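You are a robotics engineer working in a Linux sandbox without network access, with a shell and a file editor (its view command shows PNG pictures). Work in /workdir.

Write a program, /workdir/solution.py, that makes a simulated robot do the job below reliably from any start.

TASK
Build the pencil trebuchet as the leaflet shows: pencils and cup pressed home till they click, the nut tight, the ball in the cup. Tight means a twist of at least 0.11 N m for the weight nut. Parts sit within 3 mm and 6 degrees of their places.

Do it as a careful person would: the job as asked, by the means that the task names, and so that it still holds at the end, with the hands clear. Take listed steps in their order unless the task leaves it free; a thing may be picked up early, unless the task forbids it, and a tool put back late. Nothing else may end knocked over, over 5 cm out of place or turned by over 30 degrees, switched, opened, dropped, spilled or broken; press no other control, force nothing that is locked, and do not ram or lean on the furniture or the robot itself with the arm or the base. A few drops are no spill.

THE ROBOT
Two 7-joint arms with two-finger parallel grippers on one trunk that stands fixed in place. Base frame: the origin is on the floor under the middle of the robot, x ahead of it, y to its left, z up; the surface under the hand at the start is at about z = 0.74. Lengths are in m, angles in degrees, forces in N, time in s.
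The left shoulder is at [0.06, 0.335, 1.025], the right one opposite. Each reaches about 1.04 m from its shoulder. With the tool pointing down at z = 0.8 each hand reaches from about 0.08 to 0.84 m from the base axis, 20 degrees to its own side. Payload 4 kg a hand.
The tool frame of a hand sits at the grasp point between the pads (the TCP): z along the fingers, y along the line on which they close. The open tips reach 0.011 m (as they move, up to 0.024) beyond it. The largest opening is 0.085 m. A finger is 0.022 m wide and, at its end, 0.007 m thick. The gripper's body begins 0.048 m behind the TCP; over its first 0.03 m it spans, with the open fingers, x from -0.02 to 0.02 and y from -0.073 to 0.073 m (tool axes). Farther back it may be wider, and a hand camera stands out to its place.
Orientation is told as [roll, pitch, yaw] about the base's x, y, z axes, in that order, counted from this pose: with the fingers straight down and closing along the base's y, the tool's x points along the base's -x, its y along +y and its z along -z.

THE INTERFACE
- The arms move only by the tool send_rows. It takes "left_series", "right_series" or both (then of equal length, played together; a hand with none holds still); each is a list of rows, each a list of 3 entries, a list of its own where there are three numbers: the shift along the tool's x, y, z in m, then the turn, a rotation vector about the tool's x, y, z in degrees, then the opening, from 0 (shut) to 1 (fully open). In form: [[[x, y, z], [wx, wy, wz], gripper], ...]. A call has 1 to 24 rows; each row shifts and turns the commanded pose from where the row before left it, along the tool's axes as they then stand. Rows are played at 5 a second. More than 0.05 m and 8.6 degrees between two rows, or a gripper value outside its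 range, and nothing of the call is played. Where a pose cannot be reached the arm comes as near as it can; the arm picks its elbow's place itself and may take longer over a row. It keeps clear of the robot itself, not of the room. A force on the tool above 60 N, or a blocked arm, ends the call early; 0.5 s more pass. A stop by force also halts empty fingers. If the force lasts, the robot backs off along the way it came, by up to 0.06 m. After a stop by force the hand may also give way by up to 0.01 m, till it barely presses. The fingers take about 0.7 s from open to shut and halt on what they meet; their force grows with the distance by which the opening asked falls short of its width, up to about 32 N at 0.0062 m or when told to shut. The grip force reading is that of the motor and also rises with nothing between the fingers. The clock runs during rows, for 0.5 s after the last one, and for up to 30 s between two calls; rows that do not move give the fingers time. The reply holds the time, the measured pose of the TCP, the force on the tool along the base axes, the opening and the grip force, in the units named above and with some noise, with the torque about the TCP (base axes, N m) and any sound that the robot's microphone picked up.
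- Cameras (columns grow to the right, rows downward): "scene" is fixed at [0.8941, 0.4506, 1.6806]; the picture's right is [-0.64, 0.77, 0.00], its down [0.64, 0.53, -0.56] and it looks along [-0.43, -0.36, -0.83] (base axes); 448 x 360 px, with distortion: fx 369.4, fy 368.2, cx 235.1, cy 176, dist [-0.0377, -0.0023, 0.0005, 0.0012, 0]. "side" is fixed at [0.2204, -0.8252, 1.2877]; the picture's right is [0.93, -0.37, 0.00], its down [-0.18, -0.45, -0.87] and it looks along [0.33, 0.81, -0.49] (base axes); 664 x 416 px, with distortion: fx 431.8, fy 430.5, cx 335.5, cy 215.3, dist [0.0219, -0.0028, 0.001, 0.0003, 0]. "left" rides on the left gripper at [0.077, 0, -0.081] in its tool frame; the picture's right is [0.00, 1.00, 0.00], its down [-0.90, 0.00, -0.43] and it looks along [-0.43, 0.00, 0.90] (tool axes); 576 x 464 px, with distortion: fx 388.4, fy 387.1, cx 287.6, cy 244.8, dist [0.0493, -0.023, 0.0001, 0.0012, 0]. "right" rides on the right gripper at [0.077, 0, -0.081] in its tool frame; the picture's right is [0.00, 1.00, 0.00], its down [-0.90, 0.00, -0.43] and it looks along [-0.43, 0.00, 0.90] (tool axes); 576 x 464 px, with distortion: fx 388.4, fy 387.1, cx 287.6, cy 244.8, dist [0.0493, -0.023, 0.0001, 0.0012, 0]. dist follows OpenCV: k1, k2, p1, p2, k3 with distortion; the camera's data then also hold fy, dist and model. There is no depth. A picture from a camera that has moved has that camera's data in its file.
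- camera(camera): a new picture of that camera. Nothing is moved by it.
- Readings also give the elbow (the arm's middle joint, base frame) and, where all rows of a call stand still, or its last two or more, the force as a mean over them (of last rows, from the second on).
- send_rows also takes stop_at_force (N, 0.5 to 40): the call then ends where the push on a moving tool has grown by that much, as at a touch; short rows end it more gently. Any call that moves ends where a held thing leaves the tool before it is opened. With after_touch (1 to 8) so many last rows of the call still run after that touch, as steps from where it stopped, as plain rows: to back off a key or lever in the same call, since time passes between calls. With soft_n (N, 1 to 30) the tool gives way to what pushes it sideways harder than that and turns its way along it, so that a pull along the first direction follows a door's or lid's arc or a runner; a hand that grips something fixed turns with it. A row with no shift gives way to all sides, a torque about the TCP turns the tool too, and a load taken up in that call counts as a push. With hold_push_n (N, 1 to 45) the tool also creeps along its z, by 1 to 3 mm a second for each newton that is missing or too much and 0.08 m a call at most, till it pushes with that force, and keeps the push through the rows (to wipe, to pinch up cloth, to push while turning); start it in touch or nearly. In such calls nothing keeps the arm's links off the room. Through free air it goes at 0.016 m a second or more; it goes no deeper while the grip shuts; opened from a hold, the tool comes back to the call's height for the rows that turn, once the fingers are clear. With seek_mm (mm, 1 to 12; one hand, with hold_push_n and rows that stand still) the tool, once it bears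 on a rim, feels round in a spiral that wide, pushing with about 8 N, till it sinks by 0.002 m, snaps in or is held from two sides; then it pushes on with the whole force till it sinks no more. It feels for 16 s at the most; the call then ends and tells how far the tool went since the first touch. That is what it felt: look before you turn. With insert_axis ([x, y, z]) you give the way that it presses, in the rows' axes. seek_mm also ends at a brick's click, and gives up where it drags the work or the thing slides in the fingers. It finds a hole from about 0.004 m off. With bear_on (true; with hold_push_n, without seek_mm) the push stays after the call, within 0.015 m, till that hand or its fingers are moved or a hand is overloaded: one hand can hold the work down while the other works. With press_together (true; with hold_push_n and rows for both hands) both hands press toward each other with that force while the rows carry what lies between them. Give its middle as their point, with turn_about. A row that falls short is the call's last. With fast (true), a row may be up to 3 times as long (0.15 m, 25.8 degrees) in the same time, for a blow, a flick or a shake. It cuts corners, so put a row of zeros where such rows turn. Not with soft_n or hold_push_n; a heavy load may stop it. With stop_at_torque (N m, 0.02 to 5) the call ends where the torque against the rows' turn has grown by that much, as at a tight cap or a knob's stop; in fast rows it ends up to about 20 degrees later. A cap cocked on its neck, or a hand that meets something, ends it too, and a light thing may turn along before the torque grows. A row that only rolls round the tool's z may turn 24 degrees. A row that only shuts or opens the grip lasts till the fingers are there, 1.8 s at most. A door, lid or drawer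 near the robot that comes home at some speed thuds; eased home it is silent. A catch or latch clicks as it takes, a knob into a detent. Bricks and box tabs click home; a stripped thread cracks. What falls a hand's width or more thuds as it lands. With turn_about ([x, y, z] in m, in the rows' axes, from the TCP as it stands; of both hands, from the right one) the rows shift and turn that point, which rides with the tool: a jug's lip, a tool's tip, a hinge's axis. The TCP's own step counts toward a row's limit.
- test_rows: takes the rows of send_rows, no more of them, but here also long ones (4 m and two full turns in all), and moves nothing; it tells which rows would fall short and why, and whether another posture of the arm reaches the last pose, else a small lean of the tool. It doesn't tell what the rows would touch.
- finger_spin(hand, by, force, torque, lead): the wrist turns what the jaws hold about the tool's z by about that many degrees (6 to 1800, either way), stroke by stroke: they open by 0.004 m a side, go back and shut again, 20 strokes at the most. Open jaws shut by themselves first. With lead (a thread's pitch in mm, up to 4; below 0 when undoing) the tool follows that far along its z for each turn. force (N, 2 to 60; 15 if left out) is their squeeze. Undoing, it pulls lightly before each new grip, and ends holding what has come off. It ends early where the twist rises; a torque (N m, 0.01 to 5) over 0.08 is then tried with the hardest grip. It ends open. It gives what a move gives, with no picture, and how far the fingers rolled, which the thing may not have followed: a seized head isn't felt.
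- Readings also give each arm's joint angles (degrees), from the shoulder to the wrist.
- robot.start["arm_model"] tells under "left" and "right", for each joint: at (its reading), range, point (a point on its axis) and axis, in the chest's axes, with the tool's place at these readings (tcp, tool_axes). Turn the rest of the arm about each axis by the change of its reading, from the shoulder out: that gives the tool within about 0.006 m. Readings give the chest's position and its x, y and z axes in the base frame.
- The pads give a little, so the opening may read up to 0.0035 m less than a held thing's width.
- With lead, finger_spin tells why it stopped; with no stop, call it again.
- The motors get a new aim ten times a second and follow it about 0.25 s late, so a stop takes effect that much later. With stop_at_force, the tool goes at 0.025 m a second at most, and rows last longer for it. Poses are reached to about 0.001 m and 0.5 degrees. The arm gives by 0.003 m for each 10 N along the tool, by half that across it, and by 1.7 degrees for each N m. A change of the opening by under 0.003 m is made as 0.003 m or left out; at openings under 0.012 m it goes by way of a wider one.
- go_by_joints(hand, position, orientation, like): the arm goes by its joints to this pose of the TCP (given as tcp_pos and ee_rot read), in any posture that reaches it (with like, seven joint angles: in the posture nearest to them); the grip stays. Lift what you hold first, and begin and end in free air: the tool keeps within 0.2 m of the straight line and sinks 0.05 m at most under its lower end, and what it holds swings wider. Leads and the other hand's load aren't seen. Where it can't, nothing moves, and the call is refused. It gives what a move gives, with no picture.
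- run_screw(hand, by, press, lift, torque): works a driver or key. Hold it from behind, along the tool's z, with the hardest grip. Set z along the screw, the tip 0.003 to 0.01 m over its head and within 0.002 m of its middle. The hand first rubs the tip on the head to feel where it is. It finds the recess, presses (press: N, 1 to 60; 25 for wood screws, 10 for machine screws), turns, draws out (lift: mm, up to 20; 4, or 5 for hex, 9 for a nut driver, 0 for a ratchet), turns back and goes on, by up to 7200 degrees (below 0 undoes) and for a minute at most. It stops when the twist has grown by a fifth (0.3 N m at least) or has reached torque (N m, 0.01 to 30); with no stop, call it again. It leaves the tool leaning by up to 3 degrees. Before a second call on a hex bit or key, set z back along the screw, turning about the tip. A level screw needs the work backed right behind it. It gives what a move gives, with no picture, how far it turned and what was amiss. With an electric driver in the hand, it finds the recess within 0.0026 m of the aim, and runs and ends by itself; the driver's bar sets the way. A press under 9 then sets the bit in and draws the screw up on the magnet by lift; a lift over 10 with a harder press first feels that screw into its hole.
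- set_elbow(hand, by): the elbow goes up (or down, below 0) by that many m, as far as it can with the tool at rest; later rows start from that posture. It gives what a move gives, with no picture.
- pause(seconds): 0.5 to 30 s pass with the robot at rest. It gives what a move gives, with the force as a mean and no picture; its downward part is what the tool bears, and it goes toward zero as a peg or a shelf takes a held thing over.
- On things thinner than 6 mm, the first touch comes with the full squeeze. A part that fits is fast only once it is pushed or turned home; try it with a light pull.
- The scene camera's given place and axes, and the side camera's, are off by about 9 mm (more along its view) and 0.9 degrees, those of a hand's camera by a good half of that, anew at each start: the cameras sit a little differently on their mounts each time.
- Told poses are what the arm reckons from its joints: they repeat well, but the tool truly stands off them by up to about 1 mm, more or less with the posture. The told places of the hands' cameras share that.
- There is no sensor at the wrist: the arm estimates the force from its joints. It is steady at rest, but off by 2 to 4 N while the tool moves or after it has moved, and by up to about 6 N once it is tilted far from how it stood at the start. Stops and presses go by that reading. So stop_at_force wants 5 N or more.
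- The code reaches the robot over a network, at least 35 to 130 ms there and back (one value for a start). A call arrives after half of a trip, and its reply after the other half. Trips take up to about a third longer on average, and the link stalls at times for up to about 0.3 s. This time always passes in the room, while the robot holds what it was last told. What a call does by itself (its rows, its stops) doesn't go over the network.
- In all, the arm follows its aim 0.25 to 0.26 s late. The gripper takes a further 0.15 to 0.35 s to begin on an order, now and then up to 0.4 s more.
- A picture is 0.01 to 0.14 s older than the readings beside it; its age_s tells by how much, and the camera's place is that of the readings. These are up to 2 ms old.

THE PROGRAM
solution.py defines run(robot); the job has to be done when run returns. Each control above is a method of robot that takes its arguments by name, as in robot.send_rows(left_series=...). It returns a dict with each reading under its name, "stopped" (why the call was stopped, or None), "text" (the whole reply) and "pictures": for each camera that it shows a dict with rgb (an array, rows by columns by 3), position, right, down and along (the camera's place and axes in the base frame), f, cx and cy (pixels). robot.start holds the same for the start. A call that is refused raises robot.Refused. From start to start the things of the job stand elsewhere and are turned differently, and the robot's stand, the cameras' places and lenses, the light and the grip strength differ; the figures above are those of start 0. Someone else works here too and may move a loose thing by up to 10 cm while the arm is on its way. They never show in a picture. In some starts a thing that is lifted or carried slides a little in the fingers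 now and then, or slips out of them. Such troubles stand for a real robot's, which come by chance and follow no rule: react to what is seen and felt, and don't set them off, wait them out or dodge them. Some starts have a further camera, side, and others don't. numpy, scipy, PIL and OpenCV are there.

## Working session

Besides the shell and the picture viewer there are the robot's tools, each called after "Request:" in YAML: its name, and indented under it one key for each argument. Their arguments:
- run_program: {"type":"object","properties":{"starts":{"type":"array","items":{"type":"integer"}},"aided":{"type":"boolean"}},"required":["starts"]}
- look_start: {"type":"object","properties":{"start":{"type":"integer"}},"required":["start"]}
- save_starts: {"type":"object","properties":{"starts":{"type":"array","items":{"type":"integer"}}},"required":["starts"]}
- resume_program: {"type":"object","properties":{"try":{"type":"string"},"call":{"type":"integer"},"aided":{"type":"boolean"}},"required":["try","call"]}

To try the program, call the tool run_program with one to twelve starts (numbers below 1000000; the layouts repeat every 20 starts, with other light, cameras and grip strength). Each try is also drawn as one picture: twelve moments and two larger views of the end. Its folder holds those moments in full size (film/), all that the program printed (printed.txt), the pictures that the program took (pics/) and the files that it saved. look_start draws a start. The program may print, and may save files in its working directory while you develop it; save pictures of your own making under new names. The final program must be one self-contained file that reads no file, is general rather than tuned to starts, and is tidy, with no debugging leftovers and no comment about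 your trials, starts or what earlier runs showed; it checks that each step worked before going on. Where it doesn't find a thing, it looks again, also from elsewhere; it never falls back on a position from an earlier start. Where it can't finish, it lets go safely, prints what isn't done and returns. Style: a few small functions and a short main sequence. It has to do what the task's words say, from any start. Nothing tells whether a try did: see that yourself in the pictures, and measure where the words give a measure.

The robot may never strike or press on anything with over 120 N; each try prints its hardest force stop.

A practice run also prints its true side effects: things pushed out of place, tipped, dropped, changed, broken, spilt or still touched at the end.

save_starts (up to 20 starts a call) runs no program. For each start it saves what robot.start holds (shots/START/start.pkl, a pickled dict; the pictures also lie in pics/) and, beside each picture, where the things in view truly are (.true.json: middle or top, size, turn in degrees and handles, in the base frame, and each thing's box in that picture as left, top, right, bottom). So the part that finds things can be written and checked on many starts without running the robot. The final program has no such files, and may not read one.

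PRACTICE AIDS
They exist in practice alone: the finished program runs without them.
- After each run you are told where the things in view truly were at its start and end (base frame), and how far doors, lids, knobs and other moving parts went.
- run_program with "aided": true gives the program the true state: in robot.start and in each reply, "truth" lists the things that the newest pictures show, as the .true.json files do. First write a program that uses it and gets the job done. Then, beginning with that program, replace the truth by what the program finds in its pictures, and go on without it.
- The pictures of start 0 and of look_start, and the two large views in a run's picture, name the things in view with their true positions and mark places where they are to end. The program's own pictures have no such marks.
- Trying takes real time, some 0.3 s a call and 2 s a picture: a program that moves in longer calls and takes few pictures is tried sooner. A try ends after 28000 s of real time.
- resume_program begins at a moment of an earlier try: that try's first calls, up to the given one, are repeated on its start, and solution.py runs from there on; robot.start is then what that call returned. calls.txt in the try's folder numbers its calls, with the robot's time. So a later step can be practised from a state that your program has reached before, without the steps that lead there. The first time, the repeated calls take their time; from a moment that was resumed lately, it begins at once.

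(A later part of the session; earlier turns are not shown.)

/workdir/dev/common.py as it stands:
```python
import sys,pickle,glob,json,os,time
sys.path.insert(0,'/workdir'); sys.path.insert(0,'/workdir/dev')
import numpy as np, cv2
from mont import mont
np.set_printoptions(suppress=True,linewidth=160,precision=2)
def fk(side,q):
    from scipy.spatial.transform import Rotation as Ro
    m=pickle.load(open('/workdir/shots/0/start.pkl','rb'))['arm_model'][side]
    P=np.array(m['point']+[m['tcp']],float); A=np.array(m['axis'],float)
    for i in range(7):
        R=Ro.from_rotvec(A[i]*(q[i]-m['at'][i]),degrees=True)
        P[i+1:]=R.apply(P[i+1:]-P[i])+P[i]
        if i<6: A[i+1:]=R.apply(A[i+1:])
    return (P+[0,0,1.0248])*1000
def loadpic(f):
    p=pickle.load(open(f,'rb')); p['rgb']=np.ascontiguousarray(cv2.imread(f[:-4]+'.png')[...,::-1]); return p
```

```bash
cd /workdir/dev; cat mk.py hook.py off.py lg.sh ed.py; ls; ls ../runs 2>/dev/null | tail -20; ls ..
```

```text
"""mk.py [final] [ck=path] [until=n] [exp=file]"""
import sys, glob, pickle
a = dict(x.split('=') if '=' in x else (x, 1) for x in sys.argv[1:])
src = ''.join(open(f).read() for f in sorted(glob.glob('/workdir/src/*.py')))
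if 'final' not in a:
    ck = a.get('ck') and '/workdir/runs/' + a['ck'] + '.pkl'
    src += f"\n_RESUME, _UNTIL, _EXPERIMENT = {ck!r}, {int(a.get('until', 99))}, {a.get('exp') and '/workdir/dev/' + a['exp']!r}\n" + open('/workdir/dev/hook.py').read()
    if ck: print('call', pickle.load(open(ck, 'rb'))['n'])
open('/workdir/solution.py', 'w').write(src); compile(src, 'solution.py', 'exec'); print(len(src.splitlines()), 'lines')


# ======== development hooks
import pickle as _pk, json as _js, os as _os, time as _tm, traceback as _tb, re as _re
np.set_printoptions(suppress=True, precision=1, linewidth=200)
_log = open('log.txt', 'a', buffering=1); _st = {'n': 0, 'k': 0, 't': 0}
def LOG(*a): print(_re.sub(r'\[ ', '[', _re.sub(' +', ' ', ' '.join(map(str, [f"[{_st['n']}]", *a])))), file=_log)
class Spy:
    def __init__(s, robot): s._r = robot; s.start = robot.start; s.Refused = robot.Refused
    def __getattr__(s, name):
        f = getattr(s._r, name)
        def call(**kw):
            _st['n'] += 1
            try: r = f(**kw)
            except Exception as e:
                LOG(name, 'REFUSED', e); raise
            if name == 'camera': return r
            if name == 'test_rows':
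                if 'short' in r['text']: LOG('test', r['text'][:150])
                return r
            hs = [h for h in ('left', 'right') if h + '_series' in kw or kw.get('hand') == h]
            _st['t'] = r.get('t', 0)
            if len(hs) == 1 and np.linalg.norm(r[('left' if hs[0] == 'right' else 'right') + '_ft_force']) > 9: hs.append('left' if hs[0] == 'right' else 'right')
            extra = [l for l in r['text'].split('\n') if l.strip() and not _re.match(r'(t|left_[a-z_ ]+|right_[a-z_ ]+|chest [a-z]+|head pan, tilt):', l)]
            extra = [_re.sub('the commanded pose now.*|the force on the tool changed by as much as was asked', '', l) for l in extra if 'joints allow a turn' not in l]
            if name != 'pause' or kw['seconds'] != 0.5 or len(extra) > 0:
                LOG(name[:4], *[(f'{k[0]}{len(v)}' if 'series' in k else f'{k[-5:]}={v}') for k, v in kw.items()],
                *[f"{np.array(r[h + '_tcp_pos']) * 1000} r{np.array(r[h + '_ee_rot'])} F{np.array(r[h + '_ft_force'])} w{r[h + '_grip_width'] * 1000:.1f} g{r[h + '_grasp_force']} " + (f"q{np.round(r[h + '_joint angles']).astype(int)}" if len(kw.get(h + '_series', [])) > 12 and len(kw) == 1 else '') for h in hs], '|', ' / '.join(extra))
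            return r
        return call
def _save_view(view):
    if not hasattr(view, 'tag'):
        _st['k'] += 1; view.tag = f"{_st['n']:04d}_{view.hand.name[0]}"
        cv2.imwrite(f'v{view.tag}.png', view.rgb[..., ::-1]); h = view.hand
        _pk.dump(dict(f=view.f, centre=view.centre, size=view.size, tool=view.tool, hand=h.name, mount=h.mount, balance=h.balance, width=h.width, held=h.held if h.part else None, kind=h.part and h.part.kind), open(f'v{view.tag}.pkl', 'wb'))
_look = Hand.look
def _look2(self):
    v = _look(self); _save_view(v); return v
Hand.look = _look2
_locate = locate
def locate(view, things, spread, *a, **k):
    move, merit = _locate(view, things, spread, *a, **k); _note(view, things, move, merit, 'locate'); return move, merit
def _note(view, things, move, merit, what):
    mid = np.mean([t.middle for t in things], 0)
    LOG(what, view.tag, things[0].kind, len(things), 'merit %.2f' % merit, 'at', apply(move, mid), 'd', apply(move, mid) - mid, 'rot', rotvec(move))
    f = f'o{view.tag}.jpg'
    if not hasattr(view, 'im'): view.im = cv2.resize(view.rgb[..., ::-1], None, fx=2, fy=2, interpolation=cv2.INTER_CUBIC)
    for t in things:
        for p in (view.outline(t.shape, move @ t.pose)[1] + .5) * 2 - .5: cv2.circle(view.im, tuple(np.round(p * 16).astype(int)), 12, (255, 0, 255), -1, cv2.LINE_AA, 4)
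    cv2.imwrite(f, view.im)
_follow = follow
def follow(view, thing, drops, spread, axes=SAME):
    global locate
    keep, locate = locate, _locate
    try: move, merit = _follow(view, thing, drops, spread, axes)
    finally: locate = keep
    _note(view, [thing], move, merit, 'follow'); return move, merit
_init = Trouble.__init__
def _tinit(self, *a): LOG('TROUBLE', *a); _init(self, *a)
Trouble.__init__ = _tinit
def _dump(cell, name):
    rs = [h.robot for h in cell.hands]
    for h in cell.hands: h.robot = None
    def th(t): return (t.kind, t.pose)
    d = dict(n=_st['n'], hands=[{k: (th(v) if k == 'part' and v else v) for k, v in h.__dict__.items()} for h in cell.hands], fixtures=[th(t) for t in cell.fixtures.values()],
             loose=[th(t) for t in cell.loose], built=[th(t) for t in cell.built], other={k: v for k, v in cell.__dict__.items() if k not in ('hands', 'left', 'right', 'fixtures', 'loose', 'built')})
    _pk.dump(d, open(name, 'wb'))
    for h, r in zip(cell.hands, rs): h.robot = r
def _load(robot, name):
    d = _pk.load(open(name, 'rb')); cell = object.__new__(_Cell); cell.hands = []
    for hd in d['hands']:
        h = object.__new__(Hand); h.__dict__.update(hd); h.robot = robot; h.ready, h.shunned = False, []; h.part = h.part and Thing(*h.part); cell.hands.append(h)
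    cell.hands = cell.left, cell.right = tuple(cell.hands); cell.lost = None
    cell.fixtures = {k: Thing(k, T) for k, T in d['fixtures']}; cell.loose = [Thing(*t) for t in d['loose']]; cell.built = [Thing(*t) for t in d['built']]
    _st['n'] = d['n']; return cell
_insist, _run, _Cell, _ALL = insist, run, Cell, list(JOB)
def insist(cell, name, task):
    i = [t is task for _, t in _ALL].index(True) - 1
    if i >= 0: _dump(cell, f'ck{i:02d}.pkl')
    _st['step'] = i; LOG(f'===== step {i} {name} cpu {_tm.process_time():.0f}')
    if i == 0: LOG('loose', *[f'{t.kind} {t.middle} t{angle(t.pose[:3, 2], Z):.0f};' for t in cell.things()])
    return _insist(cell, name, task)
def run(robot):
    global Cell, JOB
    robot = Spy(robot); JOB = _ALL[:_UNTIL + 1]
    if _RESUME:
        Cell = lambda r: _load(r, _RESUME); JOB = JOB[int(_RESUME[-6:-4]) + 1:]
    _park = _Cell.park
    try:
        if _EXPERIMENT: exec(open(_EXPERIMENT).read(), globals()); experiment(Cell(robot))
        else: _run(robot)
    except Exception:
        LOG(_tb.format_exc()); print(_tb.format_exc().strip().split('\n')[-1])
    print(f"step {_st.get('step')} calls {_st['n']} t {_st['t']} cpu {_tm.process_time():.0f}")
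from common import *
import types
def build(*names):
    m=types.ModuleType('S'); src=''.join(open(f'/workdir/src/{n}.py').read() for n in names)
    open('/tmp/S_%d.py'%os.getpid(),'w').write(src); exec(compile(src,'/tmp/S_%d.py'%os.getpid(),'exec'),m.__dict__); return m
class FakeHand:
    def __init__(s,name,mount): s.name=name; s.mount=mount
def views(S,run,tag='',hands=None,mm=1):
    M=S.at(77,0,-81)@S.turn(S.Y,-25.4)@S.turn(S.Z,90)
    hands=hands or {n:FakeHand(n,M) for n in('left','right')}; V=[]
    for f in sorted(glob.glob(f'/workdir/runs/{run}/{tag}*.pkl')):
        if not os.path.exists(f[:-4]+'.png'): continue
        p=loadpic(f); h=hands[p['hand']]; h.pose=p['pose'].copy(); h.pose[:3,3]*=mm; h.width=p['width']*mm; v=S.View(p,h); v.name=os.path.basename(f)[:-4]; V.append(v)
    return V,hands
def draw(S,v,items,scale=2,crop=None,text=None):
    im=cv2.resize(v.rgb[...,::-1],None,fx=scale,fy=scale,interpolation=cv2.INTER_CUBIC); al=[]
    for sh,T,*name in items:
        _,uv,_=v.outline(sh,T); al.append(uv)
        for p in (uv+.5)*scale-.5: cv2.circle(im,tuple(np.round(p*16).astype(int)),10,(255,0,255),-1,cv2.LINE_AA,4)
        if name and len(uv): cv2.putText(im,name[0],tuple((uv.max(0)*scale).astype(int)),0,0.45,(0,0,255),1)
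    if crop:
        al=np.concatenate(al); c=((al.min(0)+al.max(0))/2*scale).astype(int) if len(al) else np.array([0,0])
        im=cv2.copyMakeBorder(im,crop,crop,crop,crop,0)[c[1]+crop//2:c[1]+crop//2+crop,c[0]+crop//2:c[0]+crop//2+crop].copy()
    if text: cv2.putText(im,text,(3,14),0,0.5,(0,255,255),1)
    return im
def truth(run): return pickle.load(open(f'/workdir/runs/{run}/truth.pkl','rb'))
def dims(S,name,build,d0,sets,ps=(3,3,1,.3,.3,2),ds=1.0,reaches=(8,6,4,3,2,2,2),crop=200,scale=3):
    """sets: list of (T, views); shared dimensions"""
    keys=list(d0); cache={}; n=len(sets)
    sets=[(S.refine(V,build(**d0),T,ps,reaches[:4])[0],V) for T,V in sets]
    def model(x):
        k=tuple(x[6*n:])
        if k not in cache: cache[k]=build(**{k:d0[k]+x[6*n+i] for i,k in enumerate(keys)})
        return [(v,cache[k],S.shift(T[:3,3])@S.nudge(x[6*j:6*j+6])@S.shift(-T[:3,3])@T) for j,(T,V) in enumerate(sets) for v in V]
    from scipy.spatial import cKDTree
    sg=np.array(list(ps)*n+list(np.broadcast_to(ds,len(keys))),float); x=np.zeros(len(sg)); E=np.eye(len(sg))
    for reach in list(reaches[2:])+[2,2]:
        M=[]
        for v,sh,T in model(x*sg):
            P,uv,nn,w=v.match(sh,T,reach); M.append((cKDTree(sh.edges[:,0]).query(P)[1],uv,nn,w,len(sh.edges)))
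        w0=np.concatenate([m[3] for m in M])
        def res(x): return np.concatenate([np.sum((v.project(S.apply(T,sh.edges[np.minimum(m[0],len(sh.edges)-1),0]))-m[1])*m[2],1) for (v,sh,T),m in zip(model(x*sg),M)])
        r=res(x); J=np.stack([(res(x+1e-5*e)-r)/1e-5 for e in E],1); J[:,np.abs(J).max(0)>1e3]=0; dx=0*x
        for _ in range(6):
            w=.25*w0/(1+((r+J@dx)/(.3*reach))**2); dx=-np.linalg.solve(J.T*w@J+E,J.T*w@r+x)
        x+=dx
    q=np.mean(w0*np.exp(-(r+J@dx)**2)); x=x*sg
    print(name,'q',round(q,2),{k:round(float(d0[k]+x[6*n+i]),1) for i,k in enumerate(keys)},[(T[:3,3]+x[6*j:6*j+3]).round(1).tolist() for j,(T,V) in enumerate(sets)][:3])
    return [draw(S,v,[(sh,T)],scale,crop) for v,sh,T in model(x)]
def calviews(S,s,tag=''):
    M,W=pickle.load(open('/workdir/dev/fix.pkl','rb'))[s]
    return views(S,f'011_start{s}',tag,{n:FakeHand(n,m) for n,m in M.items()})[0],W
def allsrc(): return build(*[os.path.basename(f)[:-3] for f in sorted(glob.glob('/workdir/src/*.py'))])
def vload(S,run,tag):
    f=glob.glob(f'/workdir/runs/{run}/v{int(tag):04d}_?.pkl')[0]; d=pickle.load(open(f,'rb'))
    v=object.__new__(S.View); v.rgb=np.ascontiguousarray(cv2.imread(f[:-4]+'.png')[...,::-1]); v.f,v.centre,v.size,v.tool=d['f'],d['centre'],d['size'],d['tool']
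    v.hand=FakeHand(d['hand'],d['mount']); v.hand.balance=d['balance']; v.hand.pose=d['tool']; v.fingers=S.Thing('hand',d['tool'],S.fingers(d['width'])); v.covers=[]; v.name=str(tag); v.part=None
    if d['kind']: v.part=S.Thing(d['kind'],d['tool']@d['held']); v.covers=[v.part]
    return v
def ck(S,run,i):
    d=pickle.load(open(f'/workdir/runs/{run}/ck{i:02d}.pkl','rb'))
    return {k:S.Thing(k,T) for k,T in d['fixtures']},[S.Thing(*t) for t in d['loose']],[S.Thing(*t) for t in d['built']]
#!/bin/bash
# lg.sh run [from-step] : compact log
awk -v s="===== step ${2:-0} " 'index($0,s){p=1} p' /workdir/runs/$1*/log.txt | grep -v -E "loose|^ " | sed -E 's/ q\[[^]]*\]//; s/stopped in row ([0-9]+) \([a-z]+ hand\): /STOP\1 /' | cut -c1-${W:-260} | grep -v -E "${HIDE:-\] send [lr][0-9]+ \[.*\| $}"
def sub(p, *pairs):
    p='/workdir/'+p; s=open(p).read()
    for a,b in zip(pairs[::2],pairs[1::2]):
        assert s.count(a)==1,(p,a,s.count(a)); s=s.replace(a,b)
    open(p,'w').write(s)
def span(p, a, b, new):
    p='/workdir/'+p; s=open(p).read(); i=s.index(a); j=s.index(b,i) if b else len(s)
    open(p,'w').write(s[:i]+new+s[j:])
cal0.pkl
common.py
core1.py
e1.py
e2.py
e3.py
e4.py
e5.py
ed.py
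fix.pkl
hook.py
lg.sh
lib0.py
mk.py
mont.py
off.py
survey0.py
t1.py
t2.py
t3.py
t4.py
t5.py
t6.py
t_cal.py
t_d2.py
t_d3.py
t_det.py
t_dim.py
t_fing.py
t_fix.py
t_h.py
t_ik.py
t_kin.py
t_m.py
t_p.py
t_plan.py
t_w.py
vis1.py
026_start20
027_start41
027_start42
027_start43
027_start44
029_start41
030_start25
031_start45
031_start46
031_start47
031_start61
031_start62
031_start63
032_start48
032_start49
032_start50
032_start51
032_start52
032_start53
033_start51
dev
pics
runs
shots
solution.py
src
start0
```

```bash
cd /workdir/dev; ./lg.sh 032_start50 17 | grep -v "send" | cut -c1-200 | head -90; python3 - <<'E'
import cv2,numpy as np
ims=[cv2.imread(f) for t in (678,682,702,735,740,878) for f in __import__('glob').glob(f'/workdir/runs/032_start50/v{t:04d}_?.png')]
cv2.imwrite('/tmp/m.jpg',np.vstack([np.hstack(ims[:3]),np.hstack(ims[3:])]))
E
```

```text
[672] ===== step 17 fit the nut cpu 39
[678] locate 0678_r nut 1 merit 0.38 at [465.1 -266.5 749.7] d [-0.1 1.1 0.1] rot [-0.1 -0.1 -0.3]
[678] TROUBLE the nut is not where it was
[682] follow 0682_r nut 1 merit 0.29 at [465.4 -266.7 749.4] d [0.2 0.9 -0.1] rot [0. 0.1 0.1]
[682] locate 0682_r nut 1 merit 0.37 at [466.7 -266.5 749.4] d [1.3 0.2 0. ] rot [-0.1 0.3 0.1]
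[702] locate 0702_r nut 1 merit 0.46 at [464.9 -270.4 749.3] d [0.2 1.5 -0.1] rot [-1.3 0.1 0.2]
[702] locate 0702_r nut 1 merit 0.42 at [464.8 -268.4 746.9] d [-0.3 2.5 0. ] rot [-0. -0. 0.1]
[712] set_ hand=right by=0.1 [565.9 48.5 1040.5] r[-0.2 -15.2 90. ] F[1.7 -0.1 0.2] w24.9 g27.6 | right hand out of reach, approached as far as the arm can: row 1
[714] follow 0714_r nut 1 merit 0.27 at [566.3 50.1 1015.7] d [0.4 -0. 0.2] rot [0.5 -0. -0. ]
[714] TROUBLE the nut sits badly in the fingers
[720] follow 0720_r nut 1 merit 0.26 at [565.9 50. 1015.3] d [0.1 0. 0.1] rot [0. 0. 0.]
[720] TROUBLE the nut sits badly in the fingers
[735] locate 0735_r nut 1 merit 0.41 at [465. -268. 747.2] d [0.2 0.4 0.3] rot [1.5 0.6 0.2]
[735] locate 0735_r nut 1 merit 0.37 at [465. -267.8 746.9] d [0.1 -0. 0. ] rot [0. 0. 0.1]
[735] TROUBLE the nut is not where it was
[738] set_ hand=right by=0.1 [494.5 -269.8 851.9] r[-15.1 0.6 -120. ] F[2.2 0.8 1.1] w56.0 g0.1 | right hand out of reach, approached as far as the arm can: row 1
[740] follow 0740_r nut 1 merit 0.27 at [463.9 -268.9 747. ] d [-1. -0.5 0.2] rot [0. -0. 0.]
[740] locate 0740_r nut 1 merit 0.25 at [466.4 -269.5 747. ] d [2.5 -0.6 -0.1] rot [0.4 -0.4 0.1]
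[740] locate 0740_r nut 1 merit 0.25 at [466.4 -268.7 746.8] d [-0. 0.7 -0. ] rot [0. -0. 0.]
[859] set_ hand=right by=0.1 [720.6 -132.4 956.7] r[0.1 30.3 -149.9] F[3.2 1.3 -0.1] w56.0 g0.1 | right hand out of reach, approached as far as the arm can: row 1
[865] TROUBLE a nut is not to be found
[868] set_ hand=right by=0.1 [493.7 -270.2 852.5] r[-15. 0.3 -120.3] F[0.4 -0.7 -0.1] w56.0 g0.1 | right hand out of reach, approached as far as the arm can: row 1
[870] follow 0870_r nut 1 merit 0.28 at [464. -269.3 747. ] d [-0.8 -0.9 0.2] rot [0. -0. 0.]
[870] locate 0870_r nut 1 merit 0.28 at [464. -269.1 747. ] d [-0. 0.1 -0. ] rot [-0.1 -0. 0. ]
[870] locate 0870_r nut 1 merit 0.28 at [463.9 -269.2 746.8] d [-0.1 -0. -0. ] rot [-0. -0. 0.]
[878] locate 0878_r nut 1 merit 0.56 at [465.1 -269. 748.9] d [0.1 -1.5 0. ] rot [2.5 -1.1 -0.7]
[878] TROUBLE the nut needs another grasp
[882] locate 0882_r nut 1 merit 0.33 at [465.2 -263.6 749.7] d [0.2 5.3 0.8] rot [0.9 -0. 0.4]
[882] TROUBLE the nut is not where it was
[885] set_ hand=right by=0.1 [493.8 -270.7 854.6] r[-14.9 0.4 -120.3] F[1.5 0.7 0.3] w56.0 g0.1 | right hand out of reach, approached as far as the arm can: row 1
[887] follow 0887_r nut 1 merit 0.29 at [464.4 -268.2 749. ] d [-0.7 0.8 0.1] rot [0. 0. 0.]
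[887] locate 0887_r nut 1 merit 0.34 at [466.6 -266.2 749.1] d [2.2 2. 0.1] rot [-1.5 0.5 0.5]
[898] set_ hand=right by=0.1 [539.2 -317. 927. ] r[0.2 30.4 -104.8] F[0.4 -0.1 0.5] w56.0 g0.1 | right hand out of reach, approached as far as the arm can: row 1
[952] locate 0952_r nut 1 merit 0.53 at [465.2 -269.6 749.4] d [0.3 -1.9 0.1] rot [2.5 -1.1 -0.7]
[962] follow 0962_r nut 1 merit 0.37 at [566.3 49.2 1016.4] d [-0.1 0.2 0.6] rot [0.8 2.8 0. ]
[962] locate 0962_r arm 1 merit 0.76 at [564.4 155.9 955.8] d [-0.6 0.2 0.1] rot [-0. -0. -0.]
[979] TROUBLE the nut did not go in
[985] follow 0985_r nut 1 merit 0.42 at [566. 49. 1014.3] d [-0. 0.1 0.1] rot [0.8 2.9 0. ]
[985] locate 0985_r arm 1 merit 0.73 at [564.2 156. 955.8] d [-0.2 0.1 0. ] rot [-0. -0. -0.5]
[1001] TROUBLE the nut did not go in
[1018] locate 1018_r nut 1 merit 0.63 at [464.3 -270.3 749.5] d [-0.8 -0.7 0.2] rot [1.8 -1.3 -0.8]
[1018] TROUBLE the nut needs another grasp
[1022] locate 1022_r nut 1 merit 0.64 at [464.6 -270.2 749.9] d [0.2 0.1 0.3] rot [2.3 -1.3 -1. ]
[1032] follow 1032_r nut 1 merit 0.42 at [565. 50.1 1015.6] d [-0.6 0.2 0.5] rot [0.9 3.4 0. ]
[1032] locate 1032_r arm 1 merit 0.78 at [564.9 156.2 955.9] d [0.7 0.1 0. ] rot [-0. -0. -0.4]
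[1049] TROUBLE the nut did not go in
[1055] follow 1055_r nut 1 merit 0.46 at [565.6 49.6 1014. ] d [-0.1 0. 0.2] rot [1. 3.3 0. ]
[1055] locate 1055_r arm 1 merit 0.72 at [563.6 155.6 955.9] d [-1.2 -0.5 0. ] rot [-0. -0. 0.2]
[1072] TROUBLE the nut did not go in
```

View /tmp/m.jpg

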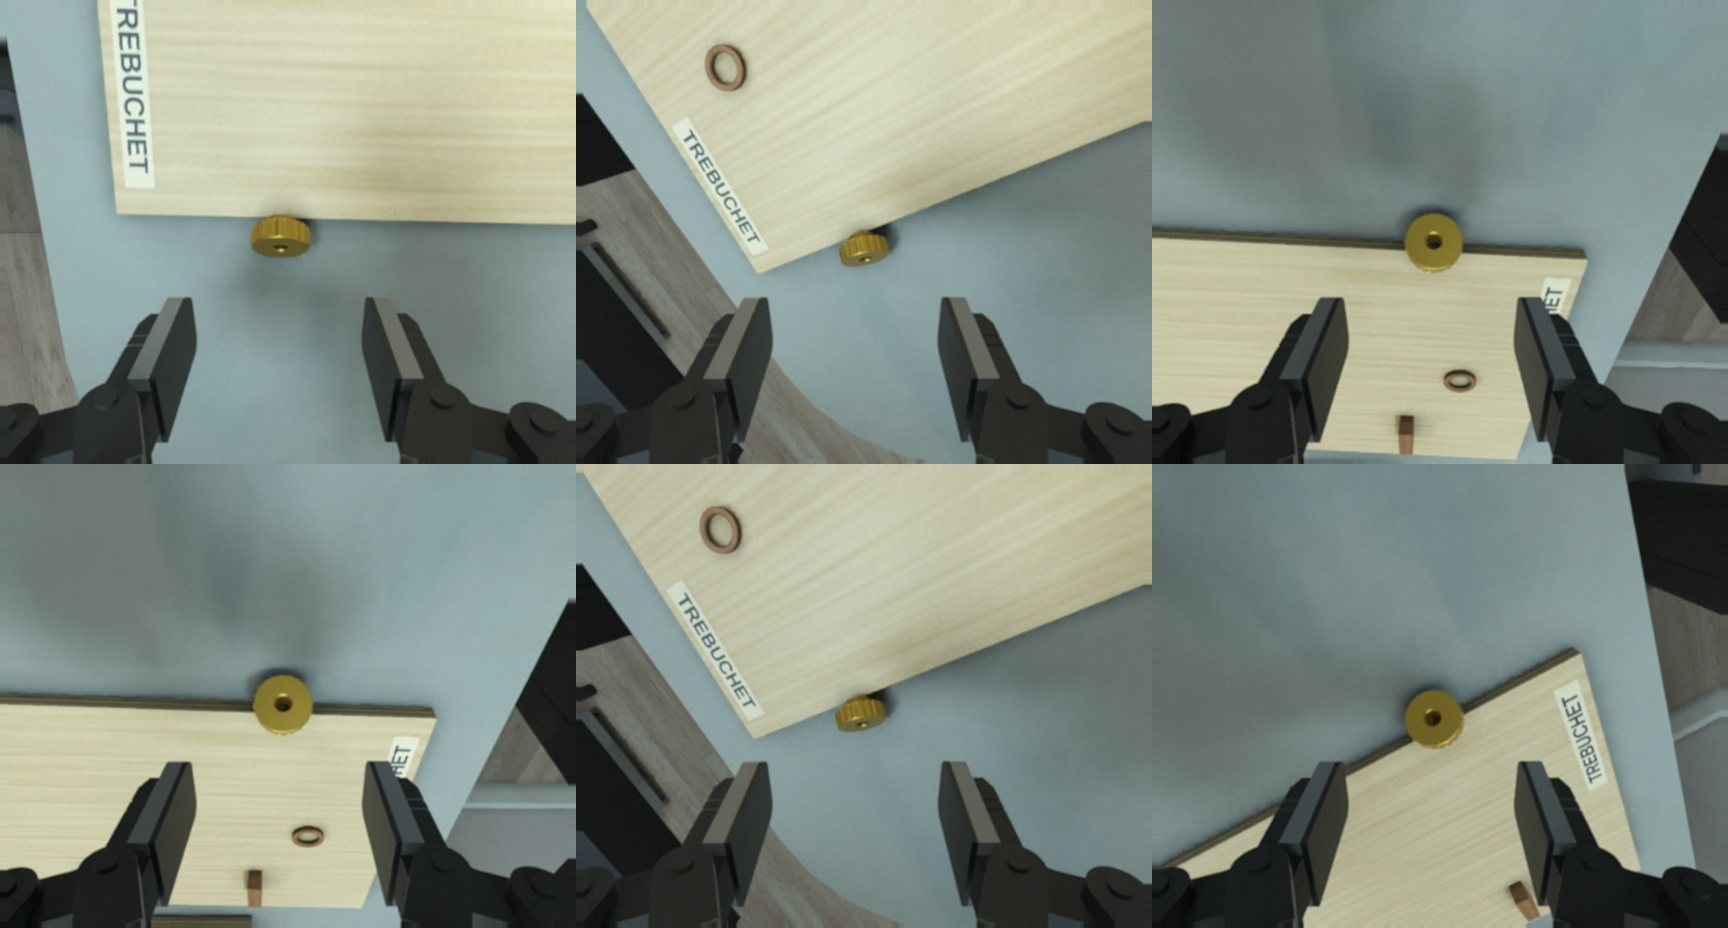

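```bash
cd /workdir/dev; cat t6.py; python3 t6.py 031 032; cat t_det.py | head -40; ls ../runs/032_start48 | grep -v -E "^(v|o)[0-9]" 
```

```text
import re,glob,sys,collections,numpy as np
D=collections.defaultdict(list)
for f in sorted(sum((glob.glob(f'/workdir/runs/{a}*/log.txt') for a in sys.argv[1:]),[])):
    L=[l for l in open(f) if re.search('locate|follow|TROUBLE|=====|force=8',l)]; bad=False
    for i,l in enumerate(L):
        if '=====' in l: bad=False
        if 'TROUBLE' in l and 'slipped' not in l: bad=True
        m=re.search(r'(follow|locate) \S+ (\w+) (\d+) merit (\S+)',l)
        if not m or bad: continue
        nx=L[i+1] if i+1<len(L) else ''
        k='hold' if m[1]=='follow' else 'sight' if 'force=8' in nx else 'confirm' if '=====' in nx else 'align' if 'follow' in L[i-1] else None
        if k: D[k,m[2]].append(float(m[4]))
for k in sorted(D): print(*k,len(D[k]),np.sort(D[k])[:4],np.median(D[k]).round(2))
align arm 44 [0.35 0.37 0.48 0.54] 0.74
align base 57 [0.1  0.79 0.8  0.8 ] 0.87
align grip 1 [0.87] 0.87
align pencil 89 [0.38 0.39 0.39 0.42] 0.75
align weight 2 [0.12 0.86] 0.49
confirm arm 8 [0.65 0.73 0.74 0.75] 0.76
confirm ball 4 [0.58 0.61 0.65 0.84] 0.63
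confirm block 18 [0.69 0.72 0.74 0.74] 0.82
confirm brace 20 [0.51 0.55 0.56 0.57] 0.6
confirm cup 4 [0.64 0.86 0.87 0.87] 0.86
confirm grip 42 [0.64 0.66 0.66 0.67] 0.73
confirm nut 6 [0.63 0.66 0.66 0.67] 0.66
confirm pencil 47 [0.64 0.65 0.73 0.74] 0.79
confirm prop 9 [0.49 0.5  0.5  0.51] 0.55
confirm weight 20 [0.48 0.62 0.63 0.64] 0.72
hold arm 9 [0.65 0.68 0.68 0.7 ] 0.71
hold ball 6 [0.69 0.76 0.78 0.8 ] 0.79
hold block 18 [0.76 0.77 0.8  0.8 ] 0.82
hold brace 20 [0.7  0.74 0.74 0.75] 0.79
hold cup 12 [0.69 0.74 0.75 0.75] 0.77
hold grip 44 [0.25 0.46 0.48 0.48] 0.57
hold nut 6 [0.55 0.59 0.63 0.63] 0.63
hold pencil 48 [0.53 0.54 0.59 0.6 ] 0.76
hold prop 9 [0.39 0.48 0.49 0.5 ] 0.52
hold weight 22 [0.08 0.57 0.57 0.59] 0.7
sight arm 18 [0.6  0.61 0.61 0.62] 0.64
sight ball 7 [0.81 0.82 0.82 0.83] 0.83
sight block 20 [0.7  0.75 0.75 0.77] 0.82
sight brace 20 [0.76 0.79 0.8  0.8 ] 0.82
sight cup 10 [0.42 0.6  0.67 0.81] 0.86
sight grip 47 [0.42 0.62 0.73 0.74] 0.84
sight nut 6 [0.59 0.66 0.71 0.76] 0.74
sight pencil 48 [0.62 0.64 0.72 0.73] 0.77
sight prop 10 [0.6  0.62 0.62 0.62] 0.64
sight weight 30 [0.59 0.63 0.64 0.64] 0.72
from off import *
S=build('a_geom','b_parts','c_vision','d_find'); I=[]
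for s in [int(a) for a in sys.argv[1:]]:
    V,W=calviews(S,s); t0=time.time(); tr=truth(f'011_start{s}')
    for n in('left','right'): S.calibrate([v.hand for v in V if n in v.name][0],[v for v in V if n in v.name],W['base'])
    V=[v for v in V if 'survey' in v.name]
    things=[S.Thing(k,T,True) for k,T in W.items()]; Hs=S.Heights(things,700)
    for v in V: v.covers=[(things[3].shape,things[3].pose)]
    G={v.name:v.grain(1.5) for v in V}; mid=(W['left tray'][:3,3]+W['right tray'][:3,3])/2; out=[]
    for kind in('grip','block','weight','nut','cup','ball'):
        tried=[]
        for v in V:
            for uv in S.clues(v,kind):
                p=v.on_level(uv[None],752)[0]
                if not(-205<p[0]-mid[0]<360 and -560<p[1]-mid[1]<620) or not v.shows(p[None])[0] or Hs.under(p)>780: continue
                p=v.on_level(uv[None],Hs.under(p)+(12 if kind in('grip','block') else 9))[0]
                if any(np.linalg.norm(p-q)<r for q,r in tried): continue
                Vs=sorted([w for w in V if w.shows(p[None])[0]],key=lambda w:np.linalg.norm(w.pose[:3,3]-p))[:3]
                if not Vs: continue
                T,m=S.recognise(Vs,[G[w.name] for w in Vs],kind,p,Hs); th=S.Thing(kind,T); tried.append((p,8))
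                if m>.35: tried.append((th.middle,th.shape.radius+3))
                if m>.25:
                    d=[(np.linalg.norm(np.array(t['centre'])*1000-th.middle),t['tilt']) for t in tr if kind in t['name']]
                    out.append(f"{kind} {m:.2f} t{S.angle(T[:3,2],S.Z):.0f}"+(f" e{min(d)[0]:.0f}/{min(d)[1]}" if d else f' {th.middle[:2].round()}'))
                    if kind in('nut','cup') or min(d)[0]>3 or m<.55: I.append(draw(S,Vs[0],[(th.shape,T)],2,130,f'{s} {kind} {m:.2f}'))
    print(s,round(time.time()-t0,1),' | '.join(out))
mont(I,'/workdir/pics/m1.png',13)
calls.txt
ck00.pkl
ck01.pkl
ck02.pkl
ck03.pkl
ck04.pkl
ck05.pkl
ck06.pkl
ck07.pkl
ck08.pkl
ck09.pkl
ck10.pkl
ck11.pkl
ck12.pkl
ck13.pkl
ck14.pkl
ck15.pkl
ck16.pkl
ck17.pkl
ck18.pkl
ck19.pkl
ck20.pkl
film
film.png
log.txt
pics
printed.txt
solution.py
```

```bash
cd /workdir/runs; grep -E "locate \S+ (pencil [24]|arm 1|block|base|cup) .*merit 0\.[0-4]" 03[12]*/log.txt | cut -c1-150; cd ../dev; ./lg.sh 032_start48 13 | sed -n 1,45p | cut -c1-210
```

```text
031_start63/log.txt:[130] locate 0130_l base 1 merit 0.10 at [562.3 -28.8 753.5] d [-1.6 -0.6 0. ] rot [-0. 0. 0.1]
032_start52/log.txt:[634] locate 0634_r cup 1 merit 0.42 at [733.2 -382.7 749.2] d [0.6 1. 0.3] rot [-0. -0.4 0.1]
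[489] ===== step 13 fit the arm cpu 33
[493] locate 0493_r arm 1 merit 0.68 at [495.7 -242.7 789.5] d [-0.3 -0.1 0.4] rot [-0. 0. -0.]
[498] send r9 force=8 [551.2 -242.6 784.6] r[0. -0.4 -180. ] F[-0.2 -0.4 0.7] w25.9 g0.2 | 
[503] set_ hand=right by=0.1 [513.9 -42.3 985.4] r[0. -0.4 93.5] F[-1. -1.2 -0.5] w17.8 g29.7 | right hand out of reach, approached as far as the arm can: row 1
[505] follow 0505_r arm 1 merit 0.74 at [510.6 13.2 990.5] d [0. -0.2 0.7] rot [0.2 -0. 0. ]
[505] locate 0505_r pencil 6 merit 0.43 at [515.2 -20.8 862.7] d [0.2 1. -0.2] rot [-0. -0. 0.1]
[510] send r5 force=6 [516.1 -42.4 956.8] r[-0.2 0.2 93.5] F[-1.1 -0.4 3.1] w17.8 g29.7 | 
[511] send r8 force=6 [516.5 -42. 956.3] r[-0.2 -0.1 93.5] F[-0.9 -1.3 -0.1] w17.8 g29.6 | STOP7 ; 
[514] send r5 force=6 [516.7 -43.5 956. ] r[-0.3 -0.3 93.5] F[-1.3 0. 4.1] w17.8 g29.6 | 
[515] send r7 force=6 [516.5 -43.6 956.1] r[-0.2 -0.1 93.5] F[-0.6 -0.5 1.6] w17.8 g29.7 | STOP6 ; 
[518] send r5 force=6 [515.7 -41.3 956.1] r[-0.2 -0.1 93.5] F[-1.8 -2.4 1.3] w17.8 g29.4 | STOP5 ; 
[521] send r6 force=6 [515.6 -42.4 961.2] r[0. -0.5 93.5] F[-1.3 -0.1 1.3] w18.5 g30.8 | STOP6 ; 
[524] send r5 force=6 [518.3 -42.3 956.1] r[-0.4 0.1 93.5] F[-1.3 0.6 3.3] w17.8 g30.1 | 
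[525] send r7 force=6 [518.2 -42.1 955.6] r[-0.2 -0.1 93.5] F[-0.5 0.6 0.4] w17.8 g29.5 | STOP5 ; 
[525] TROUBLE the arm did not go in
[527] send r4 force=15 [517.5 -42.1 967.2] r[-0.2 -0.1 93.5] F[-1. -0.5 -2. ] w17.8 g30.2 | 
[530] set_ hand=right by=0.1 [513.7 -41.2 984.4] r[0.1 0. 93.5] F[-0.6 0. -1. ] w17.8 g29.6 | right hand out of reach, approached as far as the arm can: row 1
[532] follow 0532_r arm 1 merit 0.71 at [510.5 14. 984.6] d [0.1 -0.3 -4.6] rot [-0. 0.4 -0. ]
[532] locate 0532_r pencil 6 merit 0.42 at [515.3 -21. 863.1] d [0.1 -0.2 0.5] rot [-0. 0. 0.2]
[537] send r5 force=6 [516.3 -42. 958.7] r[-0.3 -0.2 93.5] F[-0.6 1.2 -0.9] w17.8 g30.0 | 
[538] send r5 force=6 [516.3 -42.2 955.5] r[-0.4 -0.2 93.5] F[-1.6 1.7 2.5] w17.8 g29.9 | 
[543] locate 0543_r pencil 6 merit 0.48 at [515.2 -21.2 863.5] d [-0.1 -0.2 0.3] rot [-0. 0. -0.]
[543] locate 0543_r arm 1 merit 0.78 at [513.7 13.2 956. ] d [0.6 0.4 -0.3] rot [0.1 0. -0.1]
[543] ===== step 14 fit the weight cpu 34
[548] locate 0548_r weight 1 merit 0.77 at [680.6 -169.6 744.3] d [-0.1 0.2 0.1] rot [-0.1 0.6 -0.3]
[548] locate 0548_r weight 1 merit 0.77 at [680.7 -169.5 744.5] d [0.1 0. -0. ] rot [0. -0. -0.2]
[553] send r9 force=8 [680.3 -169.8 765. ] r[-0.2 -0.1 -150.7] F[0. -1. -0.1] w41.3 g0.1 | 
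[559] follow 0559_r weight 1 merit 0.75 at [517.9 -90.5 1012.5] d [-0. 0. 0.2] rot [0.6 -0.5 -0. ]
[559] locate 0559_r arm 1 merit 0.81 at [513.4 13.1 956.1] d [-0.3 -0.1 0.1] rot [-0. 0. 0.]
[564] send r13 force=6 [519.6 -90.7 969. ] r[0. -0.9 -131.4] F[-0.3 0.8 0.2] w33.6 g41.8 | 
[565] send r4 force=6 [519. -90.5 966.6] r[0. -0.7 -131.4] F[0. 0.1 3. ] w33.6 g41.9 | 
[570] locate 0570_r arm 1 merit 0.75 at [513.1 13.4 956. ] d [-0.3 0.2 -0.1] rot [0. 0. 0.1]
[570] locate 0570_r weight 1 merit 0.78 at [519.6 -90.2 946. ] d [0.1 0.4 -0.1] rot [-0. 0. -0.]
[570] ===== step 15 fit the weight cpu 36
[573] set_ hand=right by=0.1 [759.3 -316.6 818.1] r[0.2 -0.9 -75.3] F[-0.2 -0.3 -0.8] w63.7 g0.1 | right hand out of reach, approached as far as the arm can: row 1
[575] locate 0575_r weight 1 merit 0.80 at [762.7 -318.6 744.5] d [-0. 0. 0.] rot [-0.3 0.5 -0.5]
[575] locate 0575_r weight 1 merit 0.79 at [762.7 -318.5 744.5] d [-0. 0. 0.] rot [-0. 0. -0.2]
[580] send r9 force=8 [761.6 -318.2 764.9] r[-0.1 -0.1 -75.8] F[-0.5 0.1 -1.1] w41.6 g0.1 | 
[586] follow 0586_r weight 1 merit 0.65 at [517.5 -90. 1011.9] d [-0. 0. -0.1] rot [-1. -0.6 0. ]
[586] locate 0586_r arm 1 merit 0.78 at [513.1 13. 956.1] d [-0. -0.4 0.1] rot [-0. -0. -0.]
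[590] send r11 force=6 [519.9 -91.2 979.2] r[-0.1 1.3 -56.5] F[-1. 0. -0.8] w32.5 g41.8 | 
[591] send r5 force=6 [519.6 -91.5 975.7] r[0. 1.2 -56.5] F[-1. -0.3 2.6] w32.5 g41.2 | 
[596] locate 0596_r arm 1 merit 0.73 at [513.2 12.8 956. ] d [0.2 -0.1 -0.1] rot [0. -0. -0.]
[596] locate 0596_r weight 1 merit 0.67 at [519.5 -91.4 955.3] d [0. -0.3 0.2] rot [-0. 0. 0.]
[596] ===== step 16 fit the weight cpu 36
```

View /workdir/runs/032_start48/o0505_r.jpg

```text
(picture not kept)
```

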